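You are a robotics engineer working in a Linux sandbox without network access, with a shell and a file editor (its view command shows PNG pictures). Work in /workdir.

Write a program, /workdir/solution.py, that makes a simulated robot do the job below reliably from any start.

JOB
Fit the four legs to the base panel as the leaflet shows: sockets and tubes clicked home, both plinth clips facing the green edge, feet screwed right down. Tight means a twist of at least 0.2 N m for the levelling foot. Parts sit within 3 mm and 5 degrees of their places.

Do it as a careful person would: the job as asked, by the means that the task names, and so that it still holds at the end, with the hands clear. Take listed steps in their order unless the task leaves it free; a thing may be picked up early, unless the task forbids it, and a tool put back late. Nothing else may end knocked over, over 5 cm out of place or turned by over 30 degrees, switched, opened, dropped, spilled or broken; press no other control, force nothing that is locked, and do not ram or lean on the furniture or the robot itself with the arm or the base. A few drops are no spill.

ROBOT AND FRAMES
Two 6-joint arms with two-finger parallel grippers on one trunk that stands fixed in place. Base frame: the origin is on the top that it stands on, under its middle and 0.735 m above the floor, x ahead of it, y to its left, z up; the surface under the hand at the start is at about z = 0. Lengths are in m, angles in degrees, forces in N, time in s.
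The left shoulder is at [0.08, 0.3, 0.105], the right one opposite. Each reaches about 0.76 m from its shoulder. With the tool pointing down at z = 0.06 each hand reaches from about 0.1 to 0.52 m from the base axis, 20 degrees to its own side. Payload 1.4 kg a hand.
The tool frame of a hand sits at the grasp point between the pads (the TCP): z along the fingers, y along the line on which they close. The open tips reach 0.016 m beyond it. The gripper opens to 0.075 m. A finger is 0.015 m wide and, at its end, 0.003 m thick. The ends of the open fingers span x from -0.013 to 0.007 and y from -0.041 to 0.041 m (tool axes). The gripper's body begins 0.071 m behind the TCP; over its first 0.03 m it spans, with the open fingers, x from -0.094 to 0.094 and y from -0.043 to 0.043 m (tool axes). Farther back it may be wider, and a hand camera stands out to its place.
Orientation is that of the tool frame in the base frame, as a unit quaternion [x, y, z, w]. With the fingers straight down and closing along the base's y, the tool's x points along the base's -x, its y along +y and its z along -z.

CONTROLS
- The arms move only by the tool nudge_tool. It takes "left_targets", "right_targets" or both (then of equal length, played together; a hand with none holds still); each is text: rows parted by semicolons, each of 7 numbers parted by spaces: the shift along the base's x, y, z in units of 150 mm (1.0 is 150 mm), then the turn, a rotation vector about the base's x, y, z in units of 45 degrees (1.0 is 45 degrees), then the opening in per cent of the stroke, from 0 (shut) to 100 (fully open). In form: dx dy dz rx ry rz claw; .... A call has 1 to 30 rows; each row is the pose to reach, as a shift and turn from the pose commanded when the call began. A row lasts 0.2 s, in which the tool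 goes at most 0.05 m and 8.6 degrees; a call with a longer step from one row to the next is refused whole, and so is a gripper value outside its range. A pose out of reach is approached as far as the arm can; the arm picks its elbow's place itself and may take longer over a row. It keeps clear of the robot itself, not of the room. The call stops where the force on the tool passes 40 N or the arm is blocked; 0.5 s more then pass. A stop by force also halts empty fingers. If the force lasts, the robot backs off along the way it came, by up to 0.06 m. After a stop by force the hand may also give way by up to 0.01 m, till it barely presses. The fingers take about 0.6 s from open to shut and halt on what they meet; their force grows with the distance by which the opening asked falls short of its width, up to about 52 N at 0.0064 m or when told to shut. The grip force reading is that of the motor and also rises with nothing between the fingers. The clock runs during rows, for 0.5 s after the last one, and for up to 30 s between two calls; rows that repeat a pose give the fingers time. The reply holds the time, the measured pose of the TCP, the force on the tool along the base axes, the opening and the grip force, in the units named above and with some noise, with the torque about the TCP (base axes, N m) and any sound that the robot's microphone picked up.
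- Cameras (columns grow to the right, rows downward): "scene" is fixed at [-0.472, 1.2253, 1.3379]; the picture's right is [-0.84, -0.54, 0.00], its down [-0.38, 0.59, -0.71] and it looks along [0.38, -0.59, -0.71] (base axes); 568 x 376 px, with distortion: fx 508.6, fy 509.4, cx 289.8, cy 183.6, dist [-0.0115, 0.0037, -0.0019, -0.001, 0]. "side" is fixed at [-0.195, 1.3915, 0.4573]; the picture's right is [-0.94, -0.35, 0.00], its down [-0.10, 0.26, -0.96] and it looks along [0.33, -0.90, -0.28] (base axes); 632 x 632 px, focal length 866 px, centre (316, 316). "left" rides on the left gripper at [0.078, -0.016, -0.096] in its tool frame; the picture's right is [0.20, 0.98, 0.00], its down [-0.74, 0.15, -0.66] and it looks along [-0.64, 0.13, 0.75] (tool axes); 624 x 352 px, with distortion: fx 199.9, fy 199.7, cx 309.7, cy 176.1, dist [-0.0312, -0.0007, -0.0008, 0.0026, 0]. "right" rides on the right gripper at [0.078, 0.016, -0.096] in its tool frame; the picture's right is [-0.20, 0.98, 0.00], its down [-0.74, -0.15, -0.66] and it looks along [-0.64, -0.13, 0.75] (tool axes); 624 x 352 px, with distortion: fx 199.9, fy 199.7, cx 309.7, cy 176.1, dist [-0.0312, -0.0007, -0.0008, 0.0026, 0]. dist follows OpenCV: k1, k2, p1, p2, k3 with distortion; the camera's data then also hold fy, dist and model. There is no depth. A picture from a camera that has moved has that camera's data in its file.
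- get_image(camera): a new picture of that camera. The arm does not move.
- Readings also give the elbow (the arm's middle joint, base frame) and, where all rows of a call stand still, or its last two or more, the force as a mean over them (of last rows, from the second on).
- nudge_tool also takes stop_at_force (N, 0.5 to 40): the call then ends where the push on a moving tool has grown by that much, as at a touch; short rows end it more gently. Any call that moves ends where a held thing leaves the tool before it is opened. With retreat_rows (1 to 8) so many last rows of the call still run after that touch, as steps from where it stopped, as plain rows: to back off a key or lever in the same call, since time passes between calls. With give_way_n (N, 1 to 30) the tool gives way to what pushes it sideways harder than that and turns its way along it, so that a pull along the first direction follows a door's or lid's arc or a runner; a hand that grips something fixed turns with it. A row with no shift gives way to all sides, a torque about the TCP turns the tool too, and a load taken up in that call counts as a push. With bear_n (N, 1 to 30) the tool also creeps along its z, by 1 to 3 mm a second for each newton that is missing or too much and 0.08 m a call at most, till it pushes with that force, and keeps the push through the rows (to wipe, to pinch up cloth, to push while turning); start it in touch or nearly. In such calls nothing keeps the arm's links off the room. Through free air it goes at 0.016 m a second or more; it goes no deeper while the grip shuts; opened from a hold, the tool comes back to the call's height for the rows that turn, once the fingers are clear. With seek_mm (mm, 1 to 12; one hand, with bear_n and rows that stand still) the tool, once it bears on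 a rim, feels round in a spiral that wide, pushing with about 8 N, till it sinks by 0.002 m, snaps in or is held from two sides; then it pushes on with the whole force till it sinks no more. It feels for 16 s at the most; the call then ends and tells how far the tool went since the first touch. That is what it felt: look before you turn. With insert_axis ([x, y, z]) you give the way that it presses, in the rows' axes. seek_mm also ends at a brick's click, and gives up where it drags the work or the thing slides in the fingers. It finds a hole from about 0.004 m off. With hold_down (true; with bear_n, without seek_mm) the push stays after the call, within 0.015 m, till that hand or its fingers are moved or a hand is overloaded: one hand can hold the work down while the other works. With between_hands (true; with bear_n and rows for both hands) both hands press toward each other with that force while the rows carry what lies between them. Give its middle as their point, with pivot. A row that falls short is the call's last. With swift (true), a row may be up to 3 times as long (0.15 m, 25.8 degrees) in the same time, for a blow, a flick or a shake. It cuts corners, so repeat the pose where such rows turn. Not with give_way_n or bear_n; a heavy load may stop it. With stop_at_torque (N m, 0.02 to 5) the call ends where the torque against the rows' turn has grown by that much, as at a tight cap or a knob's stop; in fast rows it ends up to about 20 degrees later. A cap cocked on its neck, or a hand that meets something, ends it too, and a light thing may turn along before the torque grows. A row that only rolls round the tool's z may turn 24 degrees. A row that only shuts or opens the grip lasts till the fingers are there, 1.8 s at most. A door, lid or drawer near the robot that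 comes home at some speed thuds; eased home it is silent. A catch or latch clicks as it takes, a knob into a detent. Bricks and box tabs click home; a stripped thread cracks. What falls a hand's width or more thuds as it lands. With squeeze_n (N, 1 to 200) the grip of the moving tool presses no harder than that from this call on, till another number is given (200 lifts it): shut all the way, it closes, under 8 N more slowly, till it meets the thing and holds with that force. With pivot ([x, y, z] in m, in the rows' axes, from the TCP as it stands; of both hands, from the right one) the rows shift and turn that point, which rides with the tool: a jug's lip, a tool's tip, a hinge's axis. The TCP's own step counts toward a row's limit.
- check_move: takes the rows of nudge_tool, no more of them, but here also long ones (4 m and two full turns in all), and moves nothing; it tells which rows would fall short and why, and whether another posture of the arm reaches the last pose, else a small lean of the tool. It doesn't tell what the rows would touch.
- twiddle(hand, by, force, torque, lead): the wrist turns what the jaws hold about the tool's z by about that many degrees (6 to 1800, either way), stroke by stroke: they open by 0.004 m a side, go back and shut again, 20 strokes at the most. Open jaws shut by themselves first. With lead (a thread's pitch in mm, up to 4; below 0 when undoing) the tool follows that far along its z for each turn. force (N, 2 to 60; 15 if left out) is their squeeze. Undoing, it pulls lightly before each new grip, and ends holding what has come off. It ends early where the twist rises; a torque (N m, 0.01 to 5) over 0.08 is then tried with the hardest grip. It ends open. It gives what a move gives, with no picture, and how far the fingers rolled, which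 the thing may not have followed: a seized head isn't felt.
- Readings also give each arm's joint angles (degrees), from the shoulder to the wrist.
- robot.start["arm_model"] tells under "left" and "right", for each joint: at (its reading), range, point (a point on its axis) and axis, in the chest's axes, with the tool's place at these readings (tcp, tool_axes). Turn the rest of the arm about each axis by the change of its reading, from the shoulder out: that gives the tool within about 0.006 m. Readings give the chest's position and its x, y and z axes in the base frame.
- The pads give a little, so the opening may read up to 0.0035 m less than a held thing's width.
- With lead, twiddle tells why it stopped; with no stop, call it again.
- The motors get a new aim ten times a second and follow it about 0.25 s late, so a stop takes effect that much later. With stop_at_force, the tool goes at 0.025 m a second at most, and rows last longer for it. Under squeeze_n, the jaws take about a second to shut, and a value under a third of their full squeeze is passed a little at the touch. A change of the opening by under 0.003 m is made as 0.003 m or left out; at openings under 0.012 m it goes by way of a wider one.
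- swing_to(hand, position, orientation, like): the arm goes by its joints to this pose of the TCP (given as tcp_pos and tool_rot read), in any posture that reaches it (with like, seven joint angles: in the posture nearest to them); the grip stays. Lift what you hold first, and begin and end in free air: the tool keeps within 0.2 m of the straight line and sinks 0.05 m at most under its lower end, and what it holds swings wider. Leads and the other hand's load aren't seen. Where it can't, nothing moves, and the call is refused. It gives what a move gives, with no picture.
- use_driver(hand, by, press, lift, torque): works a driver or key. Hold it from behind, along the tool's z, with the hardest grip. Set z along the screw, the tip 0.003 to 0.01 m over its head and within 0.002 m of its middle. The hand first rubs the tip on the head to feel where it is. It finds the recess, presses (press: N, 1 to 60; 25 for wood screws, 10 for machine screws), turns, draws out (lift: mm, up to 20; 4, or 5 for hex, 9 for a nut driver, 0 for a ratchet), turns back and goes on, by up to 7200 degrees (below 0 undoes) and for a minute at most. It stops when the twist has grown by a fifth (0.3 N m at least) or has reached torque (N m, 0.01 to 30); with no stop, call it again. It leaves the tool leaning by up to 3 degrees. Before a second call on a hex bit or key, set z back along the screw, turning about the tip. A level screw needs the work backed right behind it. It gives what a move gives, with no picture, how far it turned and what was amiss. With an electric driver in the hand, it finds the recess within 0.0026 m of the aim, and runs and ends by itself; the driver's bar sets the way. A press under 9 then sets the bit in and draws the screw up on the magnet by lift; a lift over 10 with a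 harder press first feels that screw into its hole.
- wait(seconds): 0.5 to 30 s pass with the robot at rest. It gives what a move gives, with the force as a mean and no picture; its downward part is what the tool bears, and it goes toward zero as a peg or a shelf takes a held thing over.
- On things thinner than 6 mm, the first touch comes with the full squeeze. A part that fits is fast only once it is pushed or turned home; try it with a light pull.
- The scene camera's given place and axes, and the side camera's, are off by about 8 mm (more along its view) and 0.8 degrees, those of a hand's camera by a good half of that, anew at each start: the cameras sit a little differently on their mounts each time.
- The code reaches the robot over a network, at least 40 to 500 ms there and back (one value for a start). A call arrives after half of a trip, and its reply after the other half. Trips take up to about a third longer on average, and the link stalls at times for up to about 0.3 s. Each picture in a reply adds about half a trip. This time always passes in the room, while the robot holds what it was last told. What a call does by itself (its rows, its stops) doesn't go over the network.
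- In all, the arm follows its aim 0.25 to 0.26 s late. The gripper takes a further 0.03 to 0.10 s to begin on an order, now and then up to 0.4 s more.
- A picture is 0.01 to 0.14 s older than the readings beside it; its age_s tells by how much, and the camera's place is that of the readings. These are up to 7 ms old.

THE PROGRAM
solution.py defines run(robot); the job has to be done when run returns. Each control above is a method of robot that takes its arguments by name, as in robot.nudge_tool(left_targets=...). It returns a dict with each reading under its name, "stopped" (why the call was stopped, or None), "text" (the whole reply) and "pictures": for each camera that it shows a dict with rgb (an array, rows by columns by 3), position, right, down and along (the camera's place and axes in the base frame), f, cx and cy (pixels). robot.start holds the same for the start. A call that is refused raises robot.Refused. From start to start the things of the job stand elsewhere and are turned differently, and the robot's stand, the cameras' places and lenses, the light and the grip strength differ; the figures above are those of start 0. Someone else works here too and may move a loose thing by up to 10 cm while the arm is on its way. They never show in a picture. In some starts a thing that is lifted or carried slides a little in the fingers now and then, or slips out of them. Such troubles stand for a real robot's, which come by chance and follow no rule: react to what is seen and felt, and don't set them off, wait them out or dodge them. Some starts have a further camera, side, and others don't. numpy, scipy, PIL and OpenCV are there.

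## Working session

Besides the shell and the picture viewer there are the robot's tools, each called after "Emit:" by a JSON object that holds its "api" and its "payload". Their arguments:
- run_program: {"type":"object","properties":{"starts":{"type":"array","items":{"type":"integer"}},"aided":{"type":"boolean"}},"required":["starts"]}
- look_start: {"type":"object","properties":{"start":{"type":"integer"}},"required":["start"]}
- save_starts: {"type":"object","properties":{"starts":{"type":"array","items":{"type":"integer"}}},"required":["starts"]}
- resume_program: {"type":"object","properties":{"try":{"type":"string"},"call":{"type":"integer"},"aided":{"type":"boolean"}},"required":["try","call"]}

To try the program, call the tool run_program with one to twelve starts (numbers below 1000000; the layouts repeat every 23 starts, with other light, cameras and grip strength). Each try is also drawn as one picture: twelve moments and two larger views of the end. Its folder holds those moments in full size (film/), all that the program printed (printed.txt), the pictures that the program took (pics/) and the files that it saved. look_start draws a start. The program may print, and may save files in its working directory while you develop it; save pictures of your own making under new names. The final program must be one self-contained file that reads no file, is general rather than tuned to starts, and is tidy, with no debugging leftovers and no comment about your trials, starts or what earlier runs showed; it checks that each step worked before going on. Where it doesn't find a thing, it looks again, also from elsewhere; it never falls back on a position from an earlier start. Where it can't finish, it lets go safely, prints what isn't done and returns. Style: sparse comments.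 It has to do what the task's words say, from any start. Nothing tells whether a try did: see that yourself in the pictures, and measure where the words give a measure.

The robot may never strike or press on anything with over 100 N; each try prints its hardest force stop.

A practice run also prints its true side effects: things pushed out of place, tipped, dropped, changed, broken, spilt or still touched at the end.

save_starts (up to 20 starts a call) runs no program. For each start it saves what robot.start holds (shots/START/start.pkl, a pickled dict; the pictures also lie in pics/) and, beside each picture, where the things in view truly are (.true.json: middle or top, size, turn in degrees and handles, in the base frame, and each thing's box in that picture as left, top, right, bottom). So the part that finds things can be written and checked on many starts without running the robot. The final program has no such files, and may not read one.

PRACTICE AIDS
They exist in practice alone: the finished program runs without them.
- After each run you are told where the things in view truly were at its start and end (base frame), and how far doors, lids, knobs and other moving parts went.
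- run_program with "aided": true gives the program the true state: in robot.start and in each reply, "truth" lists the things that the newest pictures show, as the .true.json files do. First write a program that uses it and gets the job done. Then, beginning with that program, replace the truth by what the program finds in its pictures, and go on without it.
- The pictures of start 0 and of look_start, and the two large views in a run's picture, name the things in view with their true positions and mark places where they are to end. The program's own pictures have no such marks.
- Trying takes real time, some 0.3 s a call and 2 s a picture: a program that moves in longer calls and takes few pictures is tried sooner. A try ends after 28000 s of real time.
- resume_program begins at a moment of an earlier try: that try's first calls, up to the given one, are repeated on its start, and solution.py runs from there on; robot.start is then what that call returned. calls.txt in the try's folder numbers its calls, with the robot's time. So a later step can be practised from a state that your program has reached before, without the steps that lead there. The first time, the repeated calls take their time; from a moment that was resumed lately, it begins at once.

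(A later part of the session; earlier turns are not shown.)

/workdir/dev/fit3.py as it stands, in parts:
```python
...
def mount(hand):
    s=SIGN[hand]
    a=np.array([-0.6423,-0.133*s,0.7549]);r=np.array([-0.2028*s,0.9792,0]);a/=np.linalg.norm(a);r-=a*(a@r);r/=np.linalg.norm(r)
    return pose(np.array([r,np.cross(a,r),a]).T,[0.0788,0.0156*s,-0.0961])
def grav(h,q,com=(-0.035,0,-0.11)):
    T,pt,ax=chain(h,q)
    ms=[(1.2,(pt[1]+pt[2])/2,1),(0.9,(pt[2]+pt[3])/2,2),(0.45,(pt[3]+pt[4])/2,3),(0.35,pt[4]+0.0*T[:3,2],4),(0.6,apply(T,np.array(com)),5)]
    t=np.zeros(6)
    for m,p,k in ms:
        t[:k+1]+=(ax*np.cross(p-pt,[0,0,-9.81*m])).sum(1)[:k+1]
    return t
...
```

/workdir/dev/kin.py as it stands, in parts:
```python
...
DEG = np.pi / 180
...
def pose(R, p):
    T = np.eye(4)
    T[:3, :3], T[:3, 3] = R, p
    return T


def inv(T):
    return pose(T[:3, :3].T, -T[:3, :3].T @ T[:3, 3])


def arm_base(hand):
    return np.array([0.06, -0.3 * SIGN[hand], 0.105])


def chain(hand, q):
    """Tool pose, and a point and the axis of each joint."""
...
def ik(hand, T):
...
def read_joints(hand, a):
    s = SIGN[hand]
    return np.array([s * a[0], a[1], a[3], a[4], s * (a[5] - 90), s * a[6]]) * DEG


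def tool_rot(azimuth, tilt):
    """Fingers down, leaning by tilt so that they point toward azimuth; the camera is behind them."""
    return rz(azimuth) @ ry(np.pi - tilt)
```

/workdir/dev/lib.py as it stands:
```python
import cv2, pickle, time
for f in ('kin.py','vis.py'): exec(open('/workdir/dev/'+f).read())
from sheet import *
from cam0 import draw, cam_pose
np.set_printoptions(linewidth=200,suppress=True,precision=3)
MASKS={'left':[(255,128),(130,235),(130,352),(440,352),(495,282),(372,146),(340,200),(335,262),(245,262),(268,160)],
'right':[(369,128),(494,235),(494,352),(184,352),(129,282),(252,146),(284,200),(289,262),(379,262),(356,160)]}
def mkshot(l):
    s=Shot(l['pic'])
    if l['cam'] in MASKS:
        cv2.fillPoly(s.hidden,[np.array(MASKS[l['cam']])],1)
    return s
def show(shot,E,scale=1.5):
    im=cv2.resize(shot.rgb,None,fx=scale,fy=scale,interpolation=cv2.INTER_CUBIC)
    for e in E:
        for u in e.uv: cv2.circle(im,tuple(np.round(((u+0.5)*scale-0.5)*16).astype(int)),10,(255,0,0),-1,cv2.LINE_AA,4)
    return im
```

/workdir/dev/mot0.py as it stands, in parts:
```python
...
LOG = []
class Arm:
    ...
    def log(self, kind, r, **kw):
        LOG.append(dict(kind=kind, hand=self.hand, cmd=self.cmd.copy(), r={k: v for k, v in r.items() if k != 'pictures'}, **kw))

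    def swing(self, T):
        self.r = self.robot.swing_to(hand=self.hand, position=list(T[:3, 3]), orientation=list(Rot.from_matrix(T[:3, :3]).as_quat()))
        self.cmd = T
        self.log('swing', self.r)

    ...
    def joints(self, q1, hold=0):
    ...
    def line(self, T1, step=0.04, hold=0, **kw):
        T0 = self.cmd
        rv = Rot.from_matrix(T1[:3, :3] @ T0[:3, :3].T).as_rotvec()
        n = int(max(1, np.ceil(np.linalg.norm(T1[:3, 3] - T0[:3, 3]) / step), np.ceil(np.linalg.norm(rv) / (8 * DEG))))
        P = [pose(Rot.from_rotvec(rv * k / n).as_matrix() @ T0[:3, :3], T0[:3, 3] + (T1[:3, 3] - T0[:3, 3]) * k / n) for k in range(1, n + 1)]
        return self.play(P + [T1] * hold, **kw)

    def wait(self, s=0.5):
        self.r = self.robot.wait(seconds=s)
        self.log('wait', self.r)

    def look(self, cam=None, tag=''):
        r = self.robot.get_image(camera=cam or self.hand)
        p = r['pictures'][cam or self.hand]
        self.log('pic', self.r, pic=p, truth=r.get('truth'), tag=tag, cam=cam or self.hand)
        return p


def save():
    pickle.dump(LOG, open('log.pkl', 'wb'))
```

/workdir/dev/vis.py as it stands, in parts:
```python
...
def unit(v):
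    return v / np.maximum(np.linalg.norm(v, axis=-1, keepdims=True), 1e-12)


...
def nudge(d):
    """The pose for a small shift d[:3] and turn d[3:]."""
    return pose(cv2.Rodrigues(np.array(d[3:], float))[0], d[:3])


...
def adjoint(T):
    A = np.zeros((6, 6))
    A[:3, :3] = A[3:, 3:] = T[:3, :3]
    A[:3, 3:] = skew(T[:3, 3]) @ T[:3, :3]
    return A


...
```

View /workdir/tmp/m.png

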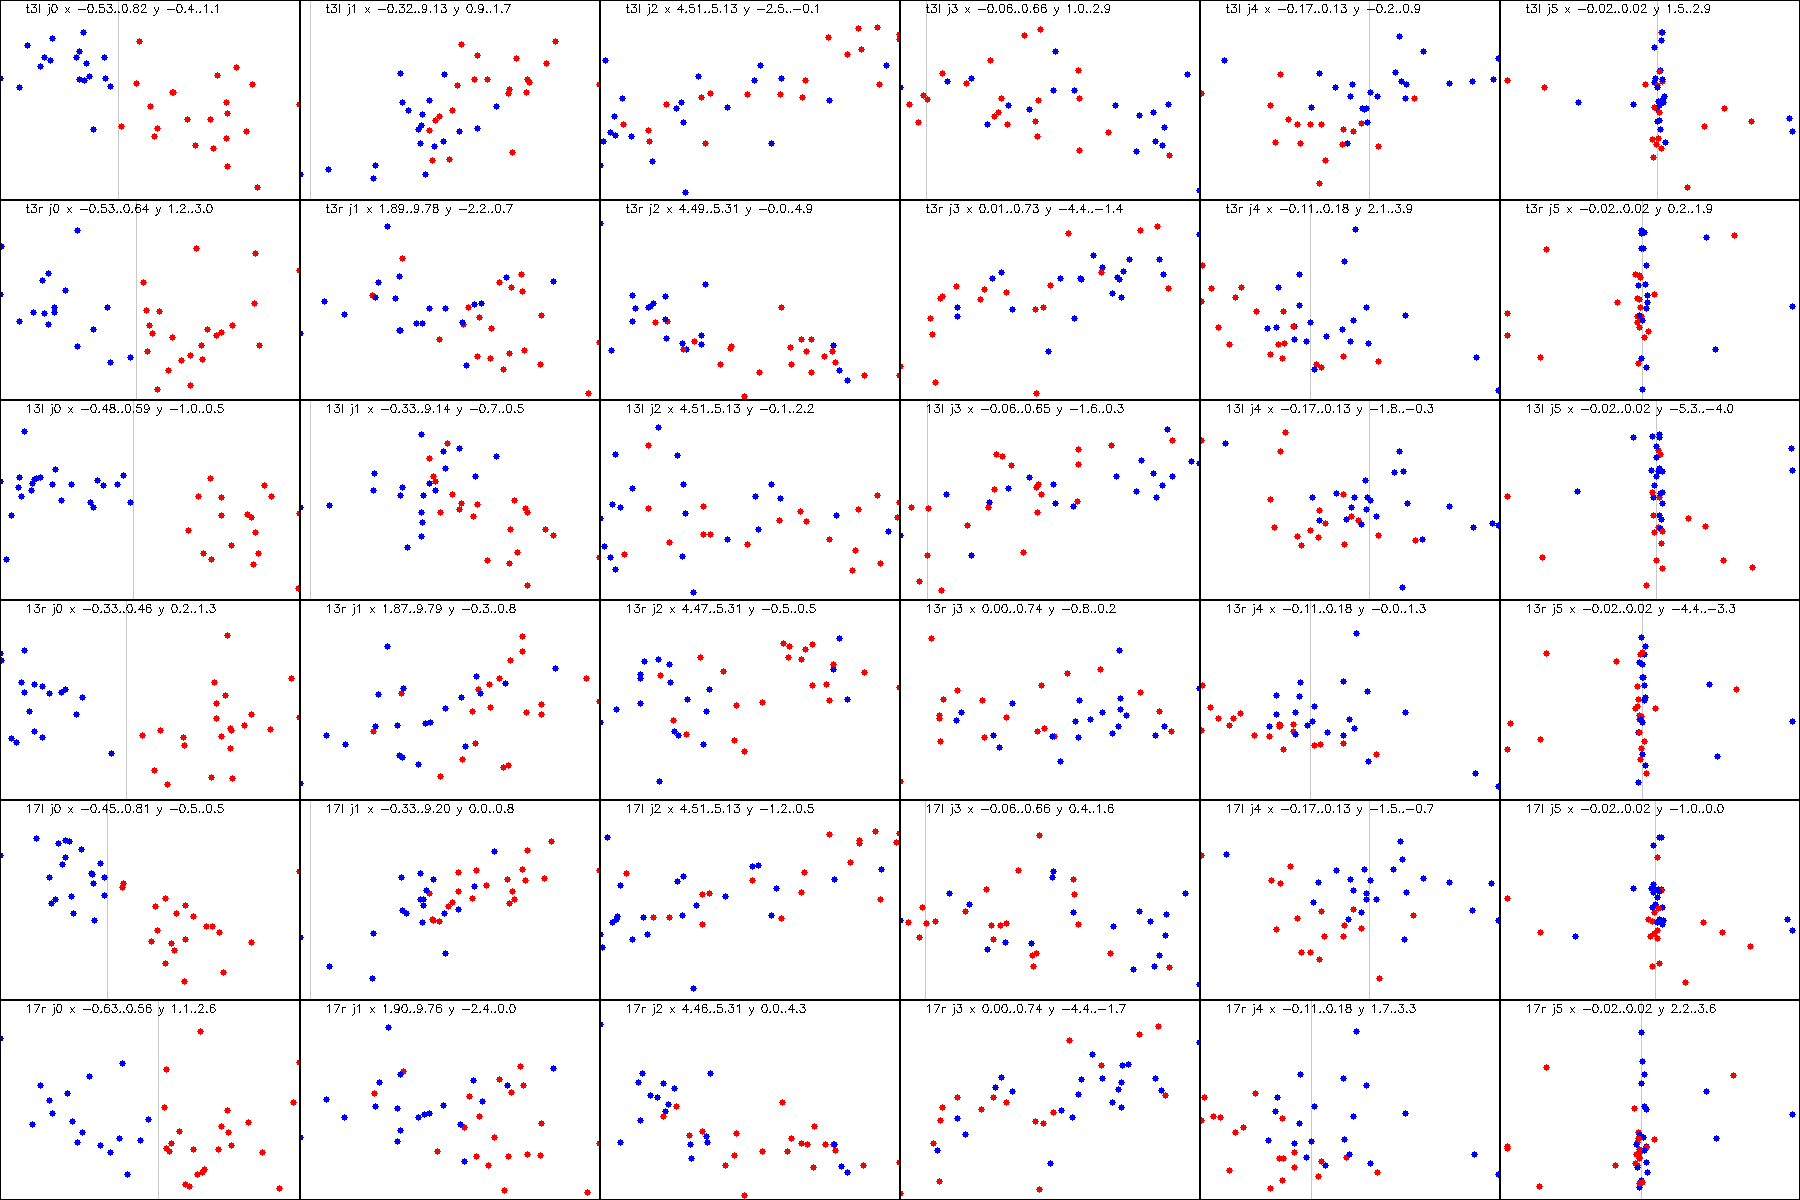

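```bash
cd /workdir/dev; export OMP_NUM_THREADS=1 OPENBLAS_NUM_THREADS=1; cat > fit4.py <<'E'
from fit3 import *
def blocks(h,q,qc):
    T,pt,ax=chain(h,q);C=T@mount(h);A=adjoint(inv(C))
    J=A@np.vstack([np.cross(pt,ax).T,ax.T]);g=grav(h,q)
    B=dict(mount=np.diag([.001]*3+[DEG]*3),off=J[:,:5]*DEG,base=A@adjoint(pose(np.eye(3),arm_base(h)))[:,:5]@np.diag([.001]*3+[DEG]*2),
      flex=J[:,1:5]*g[1:5]*DEG,lash=J*np.sign(qc-q)*DEG,glash=J[:,3:5]*np.tanh(g[3:5]/.03)*DEG,scale=J*(q-np.array([0,0,90,60,0,0])*DEG)*.01,
      links=A[:,:3]@np.array([unit(pt[2]-pt[1]),unit(pt[3]-pt[2]),unit(pt[4]-pt[3])]).T*.001,
      wrot=A@adjoint(pose(np.eye(3),T[:3,3]))[:,3:]*DEG)
    return C,B
def data(run,h):
    O=[o for o in out if o['run']==run and o['l']['hand']==h]
    R=[]
    for o in O:
        q=read_joints(h,o['l']['r'][h+'_joint angles']);C,B=blocks(h,q,ik(h,o['l']['cmd']))
        R.append((gap(inv(C)@o['C']),B))
    return R
Wt=np.array([1000]*3+[200]*3)
if __name__=='__main__':
  for keys in (['mount'],['mount','off'],['mount','off','lash'],['mount','off','lash','base'],['mount','off','lash','flex'],['mount','off','lash','flex','glash'],['mount','off','lash','flex','links'],['mount','off','lash','flex','scale'],['mount','off','lash','flex','base']):
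    print(keys)
    for run in ('006_start3','006_start13','006_start17'):
      for h in ('left','right'):
        R=data(run,h)
        A=np.vstack([np.hstack([B[k] for k in keys])*Wt[:,None] for e,B in R]);b=np.concatenate([e*Wt for e,B in R])
        x=np.linalg.solve(A.T@A+np.eye(A.shape[1])*.01,A.T@b);r=(b-A@x).reshape(-1,6)/Wt
        print('   ',(r.std(0)[:3]*1000).round(2),(r.std(0)[3:]/DEG).round(2),x.round(2) if keys[-1] in ('flex',) else '')
E
python3 fit4.py
```

```text
['mount']
    [2.06 2.08 1.49] [0.75 0.74 1.15] 
    [3.06 4.28 3.12] [1.26 0.85 1.06] 
    [1.76 1.87 1.6 ] [0.54 0.25 0.44] 
    [1.35 1.74 1.65] [0.2  0.16 0.16] 
    [1.52 1.19 1.82] [0.67 0.48 0.75] 
    [2.77 3.27 3.26] [1.14 0.95 1.34] 
['mount', 'off']
    [1.47 1.51 1.08] [0.17 0.18 0.17] 
    [1.99 1.65 1.41] [0.22 0.22 0.34] 
    [0.96 1.57 0.94] [0.19 0.28 0.26] 
    [1.02 0.91 0.84] [0.16 0.16 0.2 ] 
    [0.92 1.04 0.74] [0.15 0.18 0.17] 
    [1.72 1.34 1.24] [0.21 0.17 0.26] 
['mount', 'off', 'lash']
    [1.36 1.31 0.85] [0.18 0.17 0.16] 
    [1.96 1.57 1.3 ] [0.23 0.19 0.35] 
    [0.77 1.48 0.77] [0.19 0.22 0.3 ] 
    [0.86 0.85 0.78] [0.15 0.15 0.19] 
    [0.79 0.89 0.63] [0.16 0.16 0.15] 
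    [1.71 1.28 1.16] [0.2  0.15 0.27] 
['mount', 'off', 'lash', 'base']
    [0.5  0.39 0.42] [0.08 0.15 0.1 ] 
    [0.65 0.38 0.46] [0.1  0.11 0.09] 
    [0.65 0.62 0.47] [0.09 0.11 0.13] 
    [0.36 0.35 0.4 ] [0.1  0.09 0.08] 
    [0.29 0.36 0.32] [0.09 0.11 0.09] 
    [0.5  0.42 0.44] [0.1  0.1  0.07] 
['mount', 'off', 'lash', 'flex']
    [1.14 0.95 0.83] [0.18 0.18 0.14] [ 6.69 -2.8   6.89 -0.35 -1.5   1.64  0.55  1.38 -6.99  2.04  0.46 -0.16  0.01  0.01  0.03 -0.07 -0.06 -0.03  1.22  0.04  0.08]
    [1.98 1.33 1.13] [0.24 0.18 0.31] [ 2.14 -0.9   0.36 -0.41 -0.61  0.72  1.86 -1.43  2.61 -2.35  2.44 -0.09 -0.06 -0.06 -0.01 -0.03 -0.04  0.11 -0.31  0.95  0.53]
    [0.77 1.37 0.72] [0.16 0.23 0.24] [-9.56  5.17 -6.86 -0.01  2.83 -3.47 -0.14 -0.31 -2.27 -0.3  -0.9  -0.15  0.    0.01  0.05 -0.09 -0.17  0.06  0.64  0.39 -1.24]
    [0.84 0.88 0.71] [0.13 0.15 0.17] [-6.38  3.74 -0.27 -0.32  2.76 -3.    0.58  0.04 -1.4  -0.36  0.3  -0.12 -0.05 -0.03 -0.01 -0.03 -0.05  0.04  0.29  0.29  0.35]
    [0.65 0.7  0.61] [0.14 0.16 0.11] [ 4.44  1.1  -0.14 -0.17  0.46 -0.4   0.07  0.47 -4.13  0.96 -1.02 -0.14 -0.    0.01  0.04 -0.13 -0.09  0.    0.81  0.2  -0.62]
    [1.71 0.97 1.01] [0.21 0.13 0.25] [ 9.09 -0.7  -3.14 -0.35 -1.97  1.53  1.57 -1.97  2.79 -2.81  1.85 -0.07 -0.09 -0.06 -0.02 -0.06 -0.06  0.11 -0.3   0.75  0.59]
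['mount', 'off', 'lash', 'flex', 'glash']
    [1.12 0.95 0.8 ] [0.17 0.16 0.14] 
    [1.98 1.33 1.13] [0.23 0.18 0.31] 
    [0.77 1.37 0.72] [0.16 0.22 0.24] 
    [0.85 0.87 0.71] [0.13 0.15 0.17] 
    [0.64 0.7  0.61] [0.13 0.16 0.11] 
    [1.71 0.97 1.01] [0.21 0.13 0.25] 
['mount', 'off', 'lash', 'flex', 'links']
    [1.02 0.88 0.76] [0.13 0.16 0.12] 
    [1.75 1.14 1.18] [0.22 0.19 0.28] 
    [0.73 1.26 0.66] [0.17 0.23 0.23] 
    [0.85 0.87 0.68] [0.14 0.15 0.17] 
    [0.6  0.66 0.56] [0.11 0.16 0.11] 
    [1.54 0.87 1.05] [0.19 0.13 0.22] 
['mount', 'off', 'lash', 'flex', 'scale']
    [0.96 0.91 0.7 ] [0.18 0.18 0.16] 
    [1.83 1.16 1.24] [0.26 0.19 0.28] 
    [0.75 1.27 0.71] [0.18 0.22 0.23] 
    [0.83 0.88 0.69] [0.14 0.15 0.17] 
    [0.64 0.69 0.57] [0.13 0.16 0.12] 
    [1.58 0.89 1.06] [0.22 0.12 0.23] 
['mount', 'off', 'lash', 'flex', 'base']
    [0.48 0.37 0.39] [0.07 0.13 0.08] 
    [0.63 0.35 0.43] [0.08 0.11 0.07] 
    [0.58 0.61 0.44] [0.09 0.1  0.11] 
    [0.32 0.32 0.33] [0.08 0.09 0.06] 
    [0.28 0.33 0.29] [0.06 0.1  0.06] 
    [0.47 0.37 0.44] [0.08 0.09 0.06] 
```

```bash
cd /workdir/dev; export OMP_NUM_THREADS=1 OPENBLAS_NUM_THREADS=1; cat > fit5.py <<'E'
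from fit3 import *
SZ=dict(mount=6,off=6,base=5,lash=6,flex=4,links=3,glash=4,scale=6,ecc=12)
def model(h,q,qc,p):
    g=grav(h,q);z=lambda k:p.get(k,np.zeros(SZ[k]))
    e=z('off')+z('lash')*np.tanh((qc-q)/(0.1*DEG))+z('scale')*(q-np.array([0,0,90,60,0,0])*DEG)+z('ecc')[:6]*np.sin(2*q)+z('ecc')[6:]*np.cos(2*q)
    e[1:5]+=z('flex')*g[1:5]*[.1,.1,1,1]+z('glash')*np.tanh(g[1:5]/.03)
    T,pt,ax=chain(h,q+e*DEG)
    T[:3,3]+=np.array([unit(pt[2]-pt[1]),unit(pt[3]-pt[2]),unit(pt[4]-pt[3])]).T@z('links')*.001
    B=pose(np.eye(3),arm_base(h))
    return B@nudge(np.r_[z('base')[:3]*.001,z('base')[3:]*DEG,0])@inv(B)@T@mount(h)@nudge(z('mount')*([.001]*3+[DEG]*3))
PR=dict(mount=[4,4,4,.4,.4,.4],off=[3]*6,base=[10,10,10,2,2],lash=[.3]*6,flex=[1]*4,links=[2]*3,glash=[.3]*4,scale=[1]*6,ecc=[.5]*12)
Wt=np.array([1/.0003]*3+[1/.0015]*3)
for keys in (['mount','off','base','lash'],['mount','off','base','lash','flex'],['mount','off','base','lash','flex','links'],['mount','off','base','lash','flex','glash'],['mount','off','base','lash','flex','scale'],['mount','off','base','lash','flex','ecc']):
    print(keys)
    for run in ('006_start3','006_start13','006_start17'):
      for h in ('left','right'):
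        O=[o for o in out if o['run']==run and o['l']['hand']==h]
        D=[(read_joints(h,o['l']['r'][h+'_joint angles']),ik(h,o['l']['cmd']),o['C']) for o in O]
        un=lambda x:dict(zip(keys,np.split(x,np.cumsum([SZ[k] for k in keys])[:-1])))
        pr=np.concatenate([PR[k] for k in keys])
        f=lambda x:np.r_[np.concatenate([gap(inv(model(h,q,qc,un(x)))@C)*Wt for q,qc,C in D]),x/pr]
        x=np.zeros(len(pr))
        for it in range(3):
            r=f(x);J=np.array([(f(x+1e-4*e)-r)/1e-4 for e in np.eye(len(x))]).T;x-=np.linalg.lstsq(J,r,rcond=None)[0]
        r=f(x)[:6*len(D)].reshape(-1,6)/Wt
        print('   ',(r.std(0)[:3]*1000).round(2),(r.std(0)[3:]/DEG).round(2),*(([k,v.round(2)] for k,v in un(x).items()) if keys[-1]=='flex' else [un(x)[keys[-1]].round(2)]))
E
python3 fit5.py | sed 's/array//g; s/  */ /g'
```

```text
['mount', 'off', 'base', 'lash']
 [0.5 0.4 0.48] [0.08 0.14 0.11] [-0.14 -0.02 -0. -0.05 -0.1 -0.04]
 [0.62 0.37 0.42] [0.1 0.1 0.09] [-0.12 -0.02 -0.02 -0.03 -0.04 -0.04]
 [0.62 0.6 0.47] [0.08 0.11 0.13] [-0.18 -0.02 0.01 -0.03 -0.09 -0.08]
 [0.36 0.34 0.38] [0.1 0.09 0.07] [-0.14 -0.03 -0.01 -0.03 -0.06 -0.05]
 [0.3 0.35 0.32] [0.09 0.1 0.09] [-0.15 -0.02 -0.01 -0.05 -0.14 -0.06]
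 [0.48 0.38 0.45] [0.1 0.09 0.07] [-0.12 -0.03 -0.03 -0.03 -0.08 -0.05]
['mount', 'off', 'base', 'lash', 'flex']
 [0.48 0.38 0.43] [0.07 0.12 0.08] ['mount', ([ 1.67, -2.1 , 4.64, -0.35, 0.06, 0.04])] ['off', ([ 0.23, 0.53, -0.42, 1.94, 1.09, 1.77])] ['base', ([ 7.75, 0.32, -2.01, 0.3 , -0.86])] ['lash', ([-0.14, -0.03, -0.01, -0.01, -0.09, -0.04])] ['flex', ([0.32, 0.72, 0.56, 1.25])]
 [0.61 0.34 0.4 ] [0.08 0.11 0.07] ['mount', ([-1.32, 0.78, 0.98, -0.22, 0.34, 0.33])] ['off', ([ 0.49, 0.32, -0.42, -1.79, 1.52, 0.03])] ['base', ([-8.53, 0.84, -2.01, -0.4 , -0.91])] ['lash', ([-0.11, -0.05, -0.03, -0.01, -0.05, -0.04])] ['flex', ([ 0.41, 0.26, 0.2 , -0.2 ])]
 [0.55 0.6 0.44] [0.08 0.1 0.1 ] ['mount', ([ 0.5 , 4.24, -4.97, 0.11, -0.1 , -0.21])] ['off', ([ 0. , 1.14, -0.06, -0.21, 0.2 , -4.59])] ['base', ([-0.28, 3.91, 0.7 , 0.45, -1.44])] ['lash', ([-0.18, -0.03, -0. , 0.02, -0.09, -0.09])] ['flex', ([0.23, 0.64, 0.6 , 0.63])]
 [0.32 0.31 0.3 ] [0.08 0.08 0.06] ['mount', ([ 1.12, 3.47, -0.82, -0.28, 0.32, 0.15])] ['off', ([-0.05, 0.21, -0.16, -0.36, -0.48, -4.22])] ['base', ([-0.59, 1.79, -0.36, -0.26, -0.89])] ['lash', ([-0.13, -0.07, -0.02, -0.02, -0.05, -0.05])] ['flex', ([0.52, 0.79, 0.26, 0.64])]
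 [0.29 0.32 0.3 ] [0.06 0.09 0.06] ['mount', ([ 5.42, 1.65, -0.94, -0.12, 0.2 , -0. ])] ['off', ([-0.08, 0.35, -0.2 , 1.18, -0.41, -0.8 ])] ['base', ([ 4.82, 0.71, -2.35, 0.14, -0.96])] ['lash', ([-0.15, -0.04, -0.02, -0.01, -0.13, -0.07])] ['flex', ([0.4 , 0.62, 0.46, 0.87])]
 [0.46 0.35 0.44] [0.08 0.09 0.06] ['mount', ([ 2.47, 0.65, -2.52, -0.21, 0.01, -0.03])] ['off', ([ 0.31, -0.48, 0.14, -2.46, 1.56, 1.45])] ['base', ([-9.18, 2.22, -0.74, -0.1 , -0.34])] ['lash', ([-0.12, -0.06, -0.04, -0.03, -0.08, -0.05])] ['flex', ([0.46, 0.2 , 0.2 , 0.28])]
['mount', 'off', 'base', 'lash', 'flex', 'links']
 [0.47 0.37 0.42] [0.06 0.12 0.08] [-0.94 0.42 -1.44]
 [0.6 0.33 0.39] [0.08 0.11 0.07] [-0.79 -0.2 -0.09]
 [0.52 0.57 0.41] [0.08 0.09 0.1 ] [-0.96 0.79 -3.34]
 [0.32 0.29 0.29] [0.08 0.09 0.06] [ 0.25 0.79 -0.78]
 [0.29 0.31 0.29] [0.06 0.09 0.06] [-0.34 0.65 -0.55]
 [0.46 0.34 0.43] [0.08 0.09 0.06] [-0.51 -0.1 -0.23]
['mount', 'off', 'base', 'lash', 'flex', 'glash']
 [0.47 0.38 0.42] [0.06 0.12 0.08] [ 0.05 -0.01 0.09 0.08]
 [0.61 0.34 0.38] [0.08 0.1 0.08] [ 0. -0. 0.01 0.11]
 [0.54 0.6 0.43] [0.08 0.1 0.11] [ 0. -0. 0.05 0.05]
 [0.32 0.31 0.28] [0.07 0.08 0.06] [ 0. -0. 0.11 0.1 ]
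 [0.28 0.32 0.3 ] [0.06 0.09 0.06] [-0.01 -0. 0.06 0.03]
 [0.44 0.35 0.43] [0.08 0.09 0.07] [-0. 0. -0.14 0.06]
['mount', 'off', 'base', 'lash', 'flex', 'scale']
 [0.47 0.36 0.39] [0.07 0.12 0.08] [-0.27 0.17 -0.01 0.2 -0.63 0. ]
 [0.6 0.34 0.38] [0.08 0.11 0.07] [-0.18 -0.38 -0.04 -0.1 -0.07 -0.01]
 [0.54 0.57 0.41] [0.08 0.09 0.09] [-0.07 1.28 0.03 0.53 0.09 0.01]
 [0.33 0.3 0.28] [0.07 0.08 0.06] [-0.05 -0.26 0.14 0.09 -0.27 0.02]
 [0.28 0.31 0.3 ] [0.06 0.09 0.06] [0.05 0.01 0.03 0.16 0.05 0.03]
 [0.45 0.35 0.43] [0.08 0.09 0.06] [-0.11 -0.31 0.01 -0.09 -0.22 -0.03]
['mount', 'off', 'base', 'lash', 'flex', 'ecc']
 [0.43 0.34 0.34] [0.06 0.11 0.08] [-0.08 0.17 0.04 0.14 -0.37 -0.04 -0.13 0.35 0.17 -0.32 0.04 -0.06]
 [0.55 0.34 0.37] [0.07 0.11 0.07] [-0.37 -0.1 0.02 -0. -0.19 0. 0.13 0.12 0.03 0.05 0.04 0.01]
 [0.54 0.55 0.4 ] [0.09 0.09 0.1 ] [-0.02 0.26 0.05 -0.02 -0.01 -0.01 -0.05 0.27 0.2 -0.38 0.07 0.01]
 [0.31 0.3 0.26] [0.07 0.08 0.06] [-0.07 0.16 -0.09 -0.14 -0.25 0.01 0.02 0.09 -0.01 0.02 0.08 0.03]
 [0.29 0.31 0.29] [0.06 0.09 0.06] [ 0.05 -0.02 -0. 0.04 -0.03 -0.02 -0.01 0.12 0.06 -0.17 0.04 -0.03]
 [0.42 0.36 0.42] [0.07 0.09 0.06] [-0.32 0.01 -0.01 0.06 -0.18 -0.02 0.08 0.03 -0.03 0.02 0.03 0.01]
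```

```bash
cd /workdir/dev; cat > exp3.py <<'E'


def run(robot):
    arms={h:Arm(robot,h) for h in ('left','right')}
    LOG.append(dict(kind='start',r=robot.start))
    for h,a in arms.items():
        T=a.T.copy();T[2,3]=0.14
        a.swing(T)
    for h,p,az,tilt in (('left',(0.33,0.12),-35,0),('left',(0.42,0.10),-30,30),('right',(0.44,0.06),43,40)):
        a=arms[h];m=np.array([1,1,1,1,1,1]) if h=='left' else np.array([-1,1,1,1,-1,-1])
        R=tool_rot(az*DEG,tilt*DEG);at=lambda z:pose(R,[*p,z])
        a.grip=0
        a.joints(ik(h,at(0.13)));a.line(at(0.05));a.wait();a.look(tag='free')
        for z in np.arange(0.04,-0.06,-0.008):
            ok=a.line(at(z),hold=3);a.look(tag='press')
            if not ok or abs(a.r[h+'_force'][2])>33: break
        a.line(at(0.06),step=0.01,hold=2);a.wait()
        a.line(at(0.0),step=0.01,stop_at_force=6);a.log('sof',a.r);a.wait();a.wait()
        a.cmd=a.T;a.line(a.cmd+pose(np.zeros((3,3)),[0,0,.02])-pose(np.zeros((3,3)),[0,0,0]),hold=2);a.wait()
        a.swing(at(0.042));a.wait()
        a.line(a.cmd,hold=15,bear_n=20);a.log('bear',a.r);a.look(tag='bear');a.wait();a.wait()
        a.cmd=a.T;a.line(a.cmd+pose(np.zeros((3,3)),[0,0,.03])-pose(np.zeros((3,3)),[0,0,0]),hold=2);a.wait()
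        a.swing(at(0.13));a.wait()
        if tilt:
            # small steps: friction band
            q=ik(h,a.cmd)
            for d in list(np.arange(0.25,2.1,.25))+list(np.arange(1.75,-2.1,-.25)):
                a.joints(q+d*DEG);a.log('band',a.r)
            a.joints(np.array([40,-15,100,80,0,0])*m*DEG)
    save()
E
cat kin.py mot0.py exp3.py > ../solution.py
```

```text
(no output)
```

Emit:
{"api": "run_program", "payload": {"starts": [3,13]}}

```text
start 3: the program ran to its end; ended at 244 s after 189 calls; force stops 0; side effects: none; picture: runs/007_start3/film.png
truly, at the start (base frame, m): plinth clip middle [0.389, 0.453, 0.009], turned -23.0 degrees; plinth clip middle [0.529, -0.314, 0.009], turned 160.0 degrees; leg socket middle [0.141, 0.195, 0.022], turned 0.0 degrees; leg tube middle [0.218, 0.447, 0.017], turned -133.0 degrees; levelling foot middle [0.556, 0.361, 0.021], turned -87.0 degrees; leg socket middle [0.128, -0.126, 0.022], turned -27.0 degrees; leg tube middle [0.23, -0.34, 0.017], turned -93.0 degrees; levelling foot middle [0.459, -0.194, 0.021], turned 78.0 degrees; leg socket middle [0.412, 0.276, 0.028], turned -94.0 degrees; leg tube middle [0.352, 0.367, 0.017], turned 3.0 degrees; levelling foot middle [0.665, 0.381, 0.021], turned 33.0 degrees; leg socket middle [0.334, -0.21, 0.022], turned -101.0 degrees; leg tube middle [0.418, -0.301, 0.017], turned -92.0 degrees; levelling foot middle [0.542, -0.217, 0.021], turned 96.0 degrees; square cream tile middle [0.249, 0.654, 0.009], turned 0.0 degrees; long green tile middle [0.14, 0.654, 0.009], turned 0.0 degrees
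truly, at the end (base frame, m): plinth clip middle [0.389, 0.453, 0.009], turned -23.0 degrees; plinth clip middle [0.529, -0.314, 0.009], turned 160.0 degrees; leg socket middle [0.141, 0.195, 0.022], turned 0.0 degrees; leg tube middle [0.218, 0.447, 0.017], turned -133.0 degrees; levelling foot middle [0.556, 0.361, 0.021], turned -87.0 degrees; leg socket middle [0.128, -0.126, 0.022], turned -27.0 degrees; leg tube middle [0.23, -0.34, 0.017], turned -93.0 degrees; levelling foot middle [0.459, -0.194, 0.021], turned 78.0 degrees; leg socket middle [0.412, 0.276, 0.028], turned -94.0 degrees; leg tube middle [0.352, 0.367, 0.017], turned 3.0 degrees; levelling foot middle [0.665, 0.381, 0.021], turned 33.0 degrees; leg socket middle [0.334, -0.21, 0.022], turned -101.0 degrees; leg tube middle [0.418, -0.301, 0.017], turned -92.0 degrees; levelling foot middle [0.542, -0.217, 0.021], turned 96.0 degrees; grid yoke middle [0.235, -0.475, 0.022], turned -90.0 degrees; grid yoke middle [0.313, -0.475, 0.022], turned -90.0 degrees
!! stopped in row 5 (left hand): the force on the tool changed by as much as was asked; the commanded pose now lies on the row's line, as far along as the tool got []
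!! stopped in row 4 (left hand): the arm was blocked (hand on something outside); the commanded pose is now the measured one []
!! stopped in row 6 (right hand): the force on the tool changed by as much as was asked; the commanded pose now lies on the row's line, as far along as the tool got []

start 13: the program ran to its end; ended at 199 s after 187 calls; force stops 0; side effects: none; picture: runs/007_start13/film.png
truly, at the start (base frame, m): plinth clip middle [0.558, 0.436, 0.009], turned -87.0 degrees; plinth clip middle [0.531, -0.238, 0.009], turned 20.0 degrees; leg socket middle [0.151, 0.234, 0.022], turned -111.0 degrees; leg tube middle [0.274, 0.364, 0.017], turned 15.0 degrees; levelling foot middle [0.152, 0.369, 0.021], turned -1.0 degrees; leg socket middle [0.134, -0.14, 0.022], turned -44.0 degrees; leg tube middle [0.219, -0.334, 0.017], turned 17.0 degrees; levelling foot middle [0.363, -0.348, 0.021], turned -87.0 degrees; leg socket middle [0.462, 0.323, 0.022], turned -69.0 degrees; leg tube middle [0.345, 0.481, 0.017], turned 99.0 degrees; levelling foot middle [0.464, 0.481, 0.021], turned -65.0 degrees; leg socket middle [0.351, -0.134, 0.028], turned -95.0 degrees; leg tube middle [0.291, -0.251, 0.017], turned -179.0 degrees; levelling foot middle [0.47, -0.146, 0.021], turned 109.0 degrees; square cream tile middle [0.249, 0.654, 0.009], turned 0.0 degrees; square cream tile middle [0.318, 0.654, 0.009], turned 0.0 degrees
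truly, at the end (base frame, m): plinth clip middle [0.558, 0.436, 0.009], turned -87.0 degrees; plinth clip middle [0.531, -0.238, 0.009], turned 20.0 degrees; leg socket middle [0.151, 0.234, 0.022], turned -111.0 degrees; leg tube middle [0.274, 0.364, 0.017], turned 15.0 degrees; levelling foot middle [0.152, 0.369, 0.021], turned -1.0 degrees; leg socket middle [0.134, -0.14, 0.022], turned -44.0 degrees; leg tube middle [0.219, -0.334, 0.017], turned 17.0 degrees; levelling foot middle [0.363, -0.348, 0.021], turned -87.0 degrees; leg socket middle [0.462, 0.323, 0.022], turned -69.0 degrees; leg tube middle [0.345, 0.481, 0.017], turned 99.0 degrees; levelling foot middle [0.464, 0.481, 0.021], turned -65.0 degrees; leg socket middle [0.351, -0.134, 0.028], turned -95.0 degrees; leg tube middle [0.291, -0.251, 0.017], turned -179.0 degrees; levelling foot middle [0.47, -0.146, 0.021], turned 109.0 degrees; grid yoke middle [0.235, -0.475, 0.022], turned -90.0 degrees; grid yoke middle [0.313, -0.475, 0.022], turned -90.0 degrees
!! stopped in row 5 (left hand): the force on the tool changed by as much as was asked; the commanded pose now lies on the row's line, as far along as the tool got []
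!! stopped in row 4 (left hand): the arm was blocked (hand on something outside); the commanded pose is now the measured one []
!! stopped in row 5 (right hand): the force on the tool changed by as much as was asked; the commanded pose now lies on the row's line, as far along as the tool got []
```

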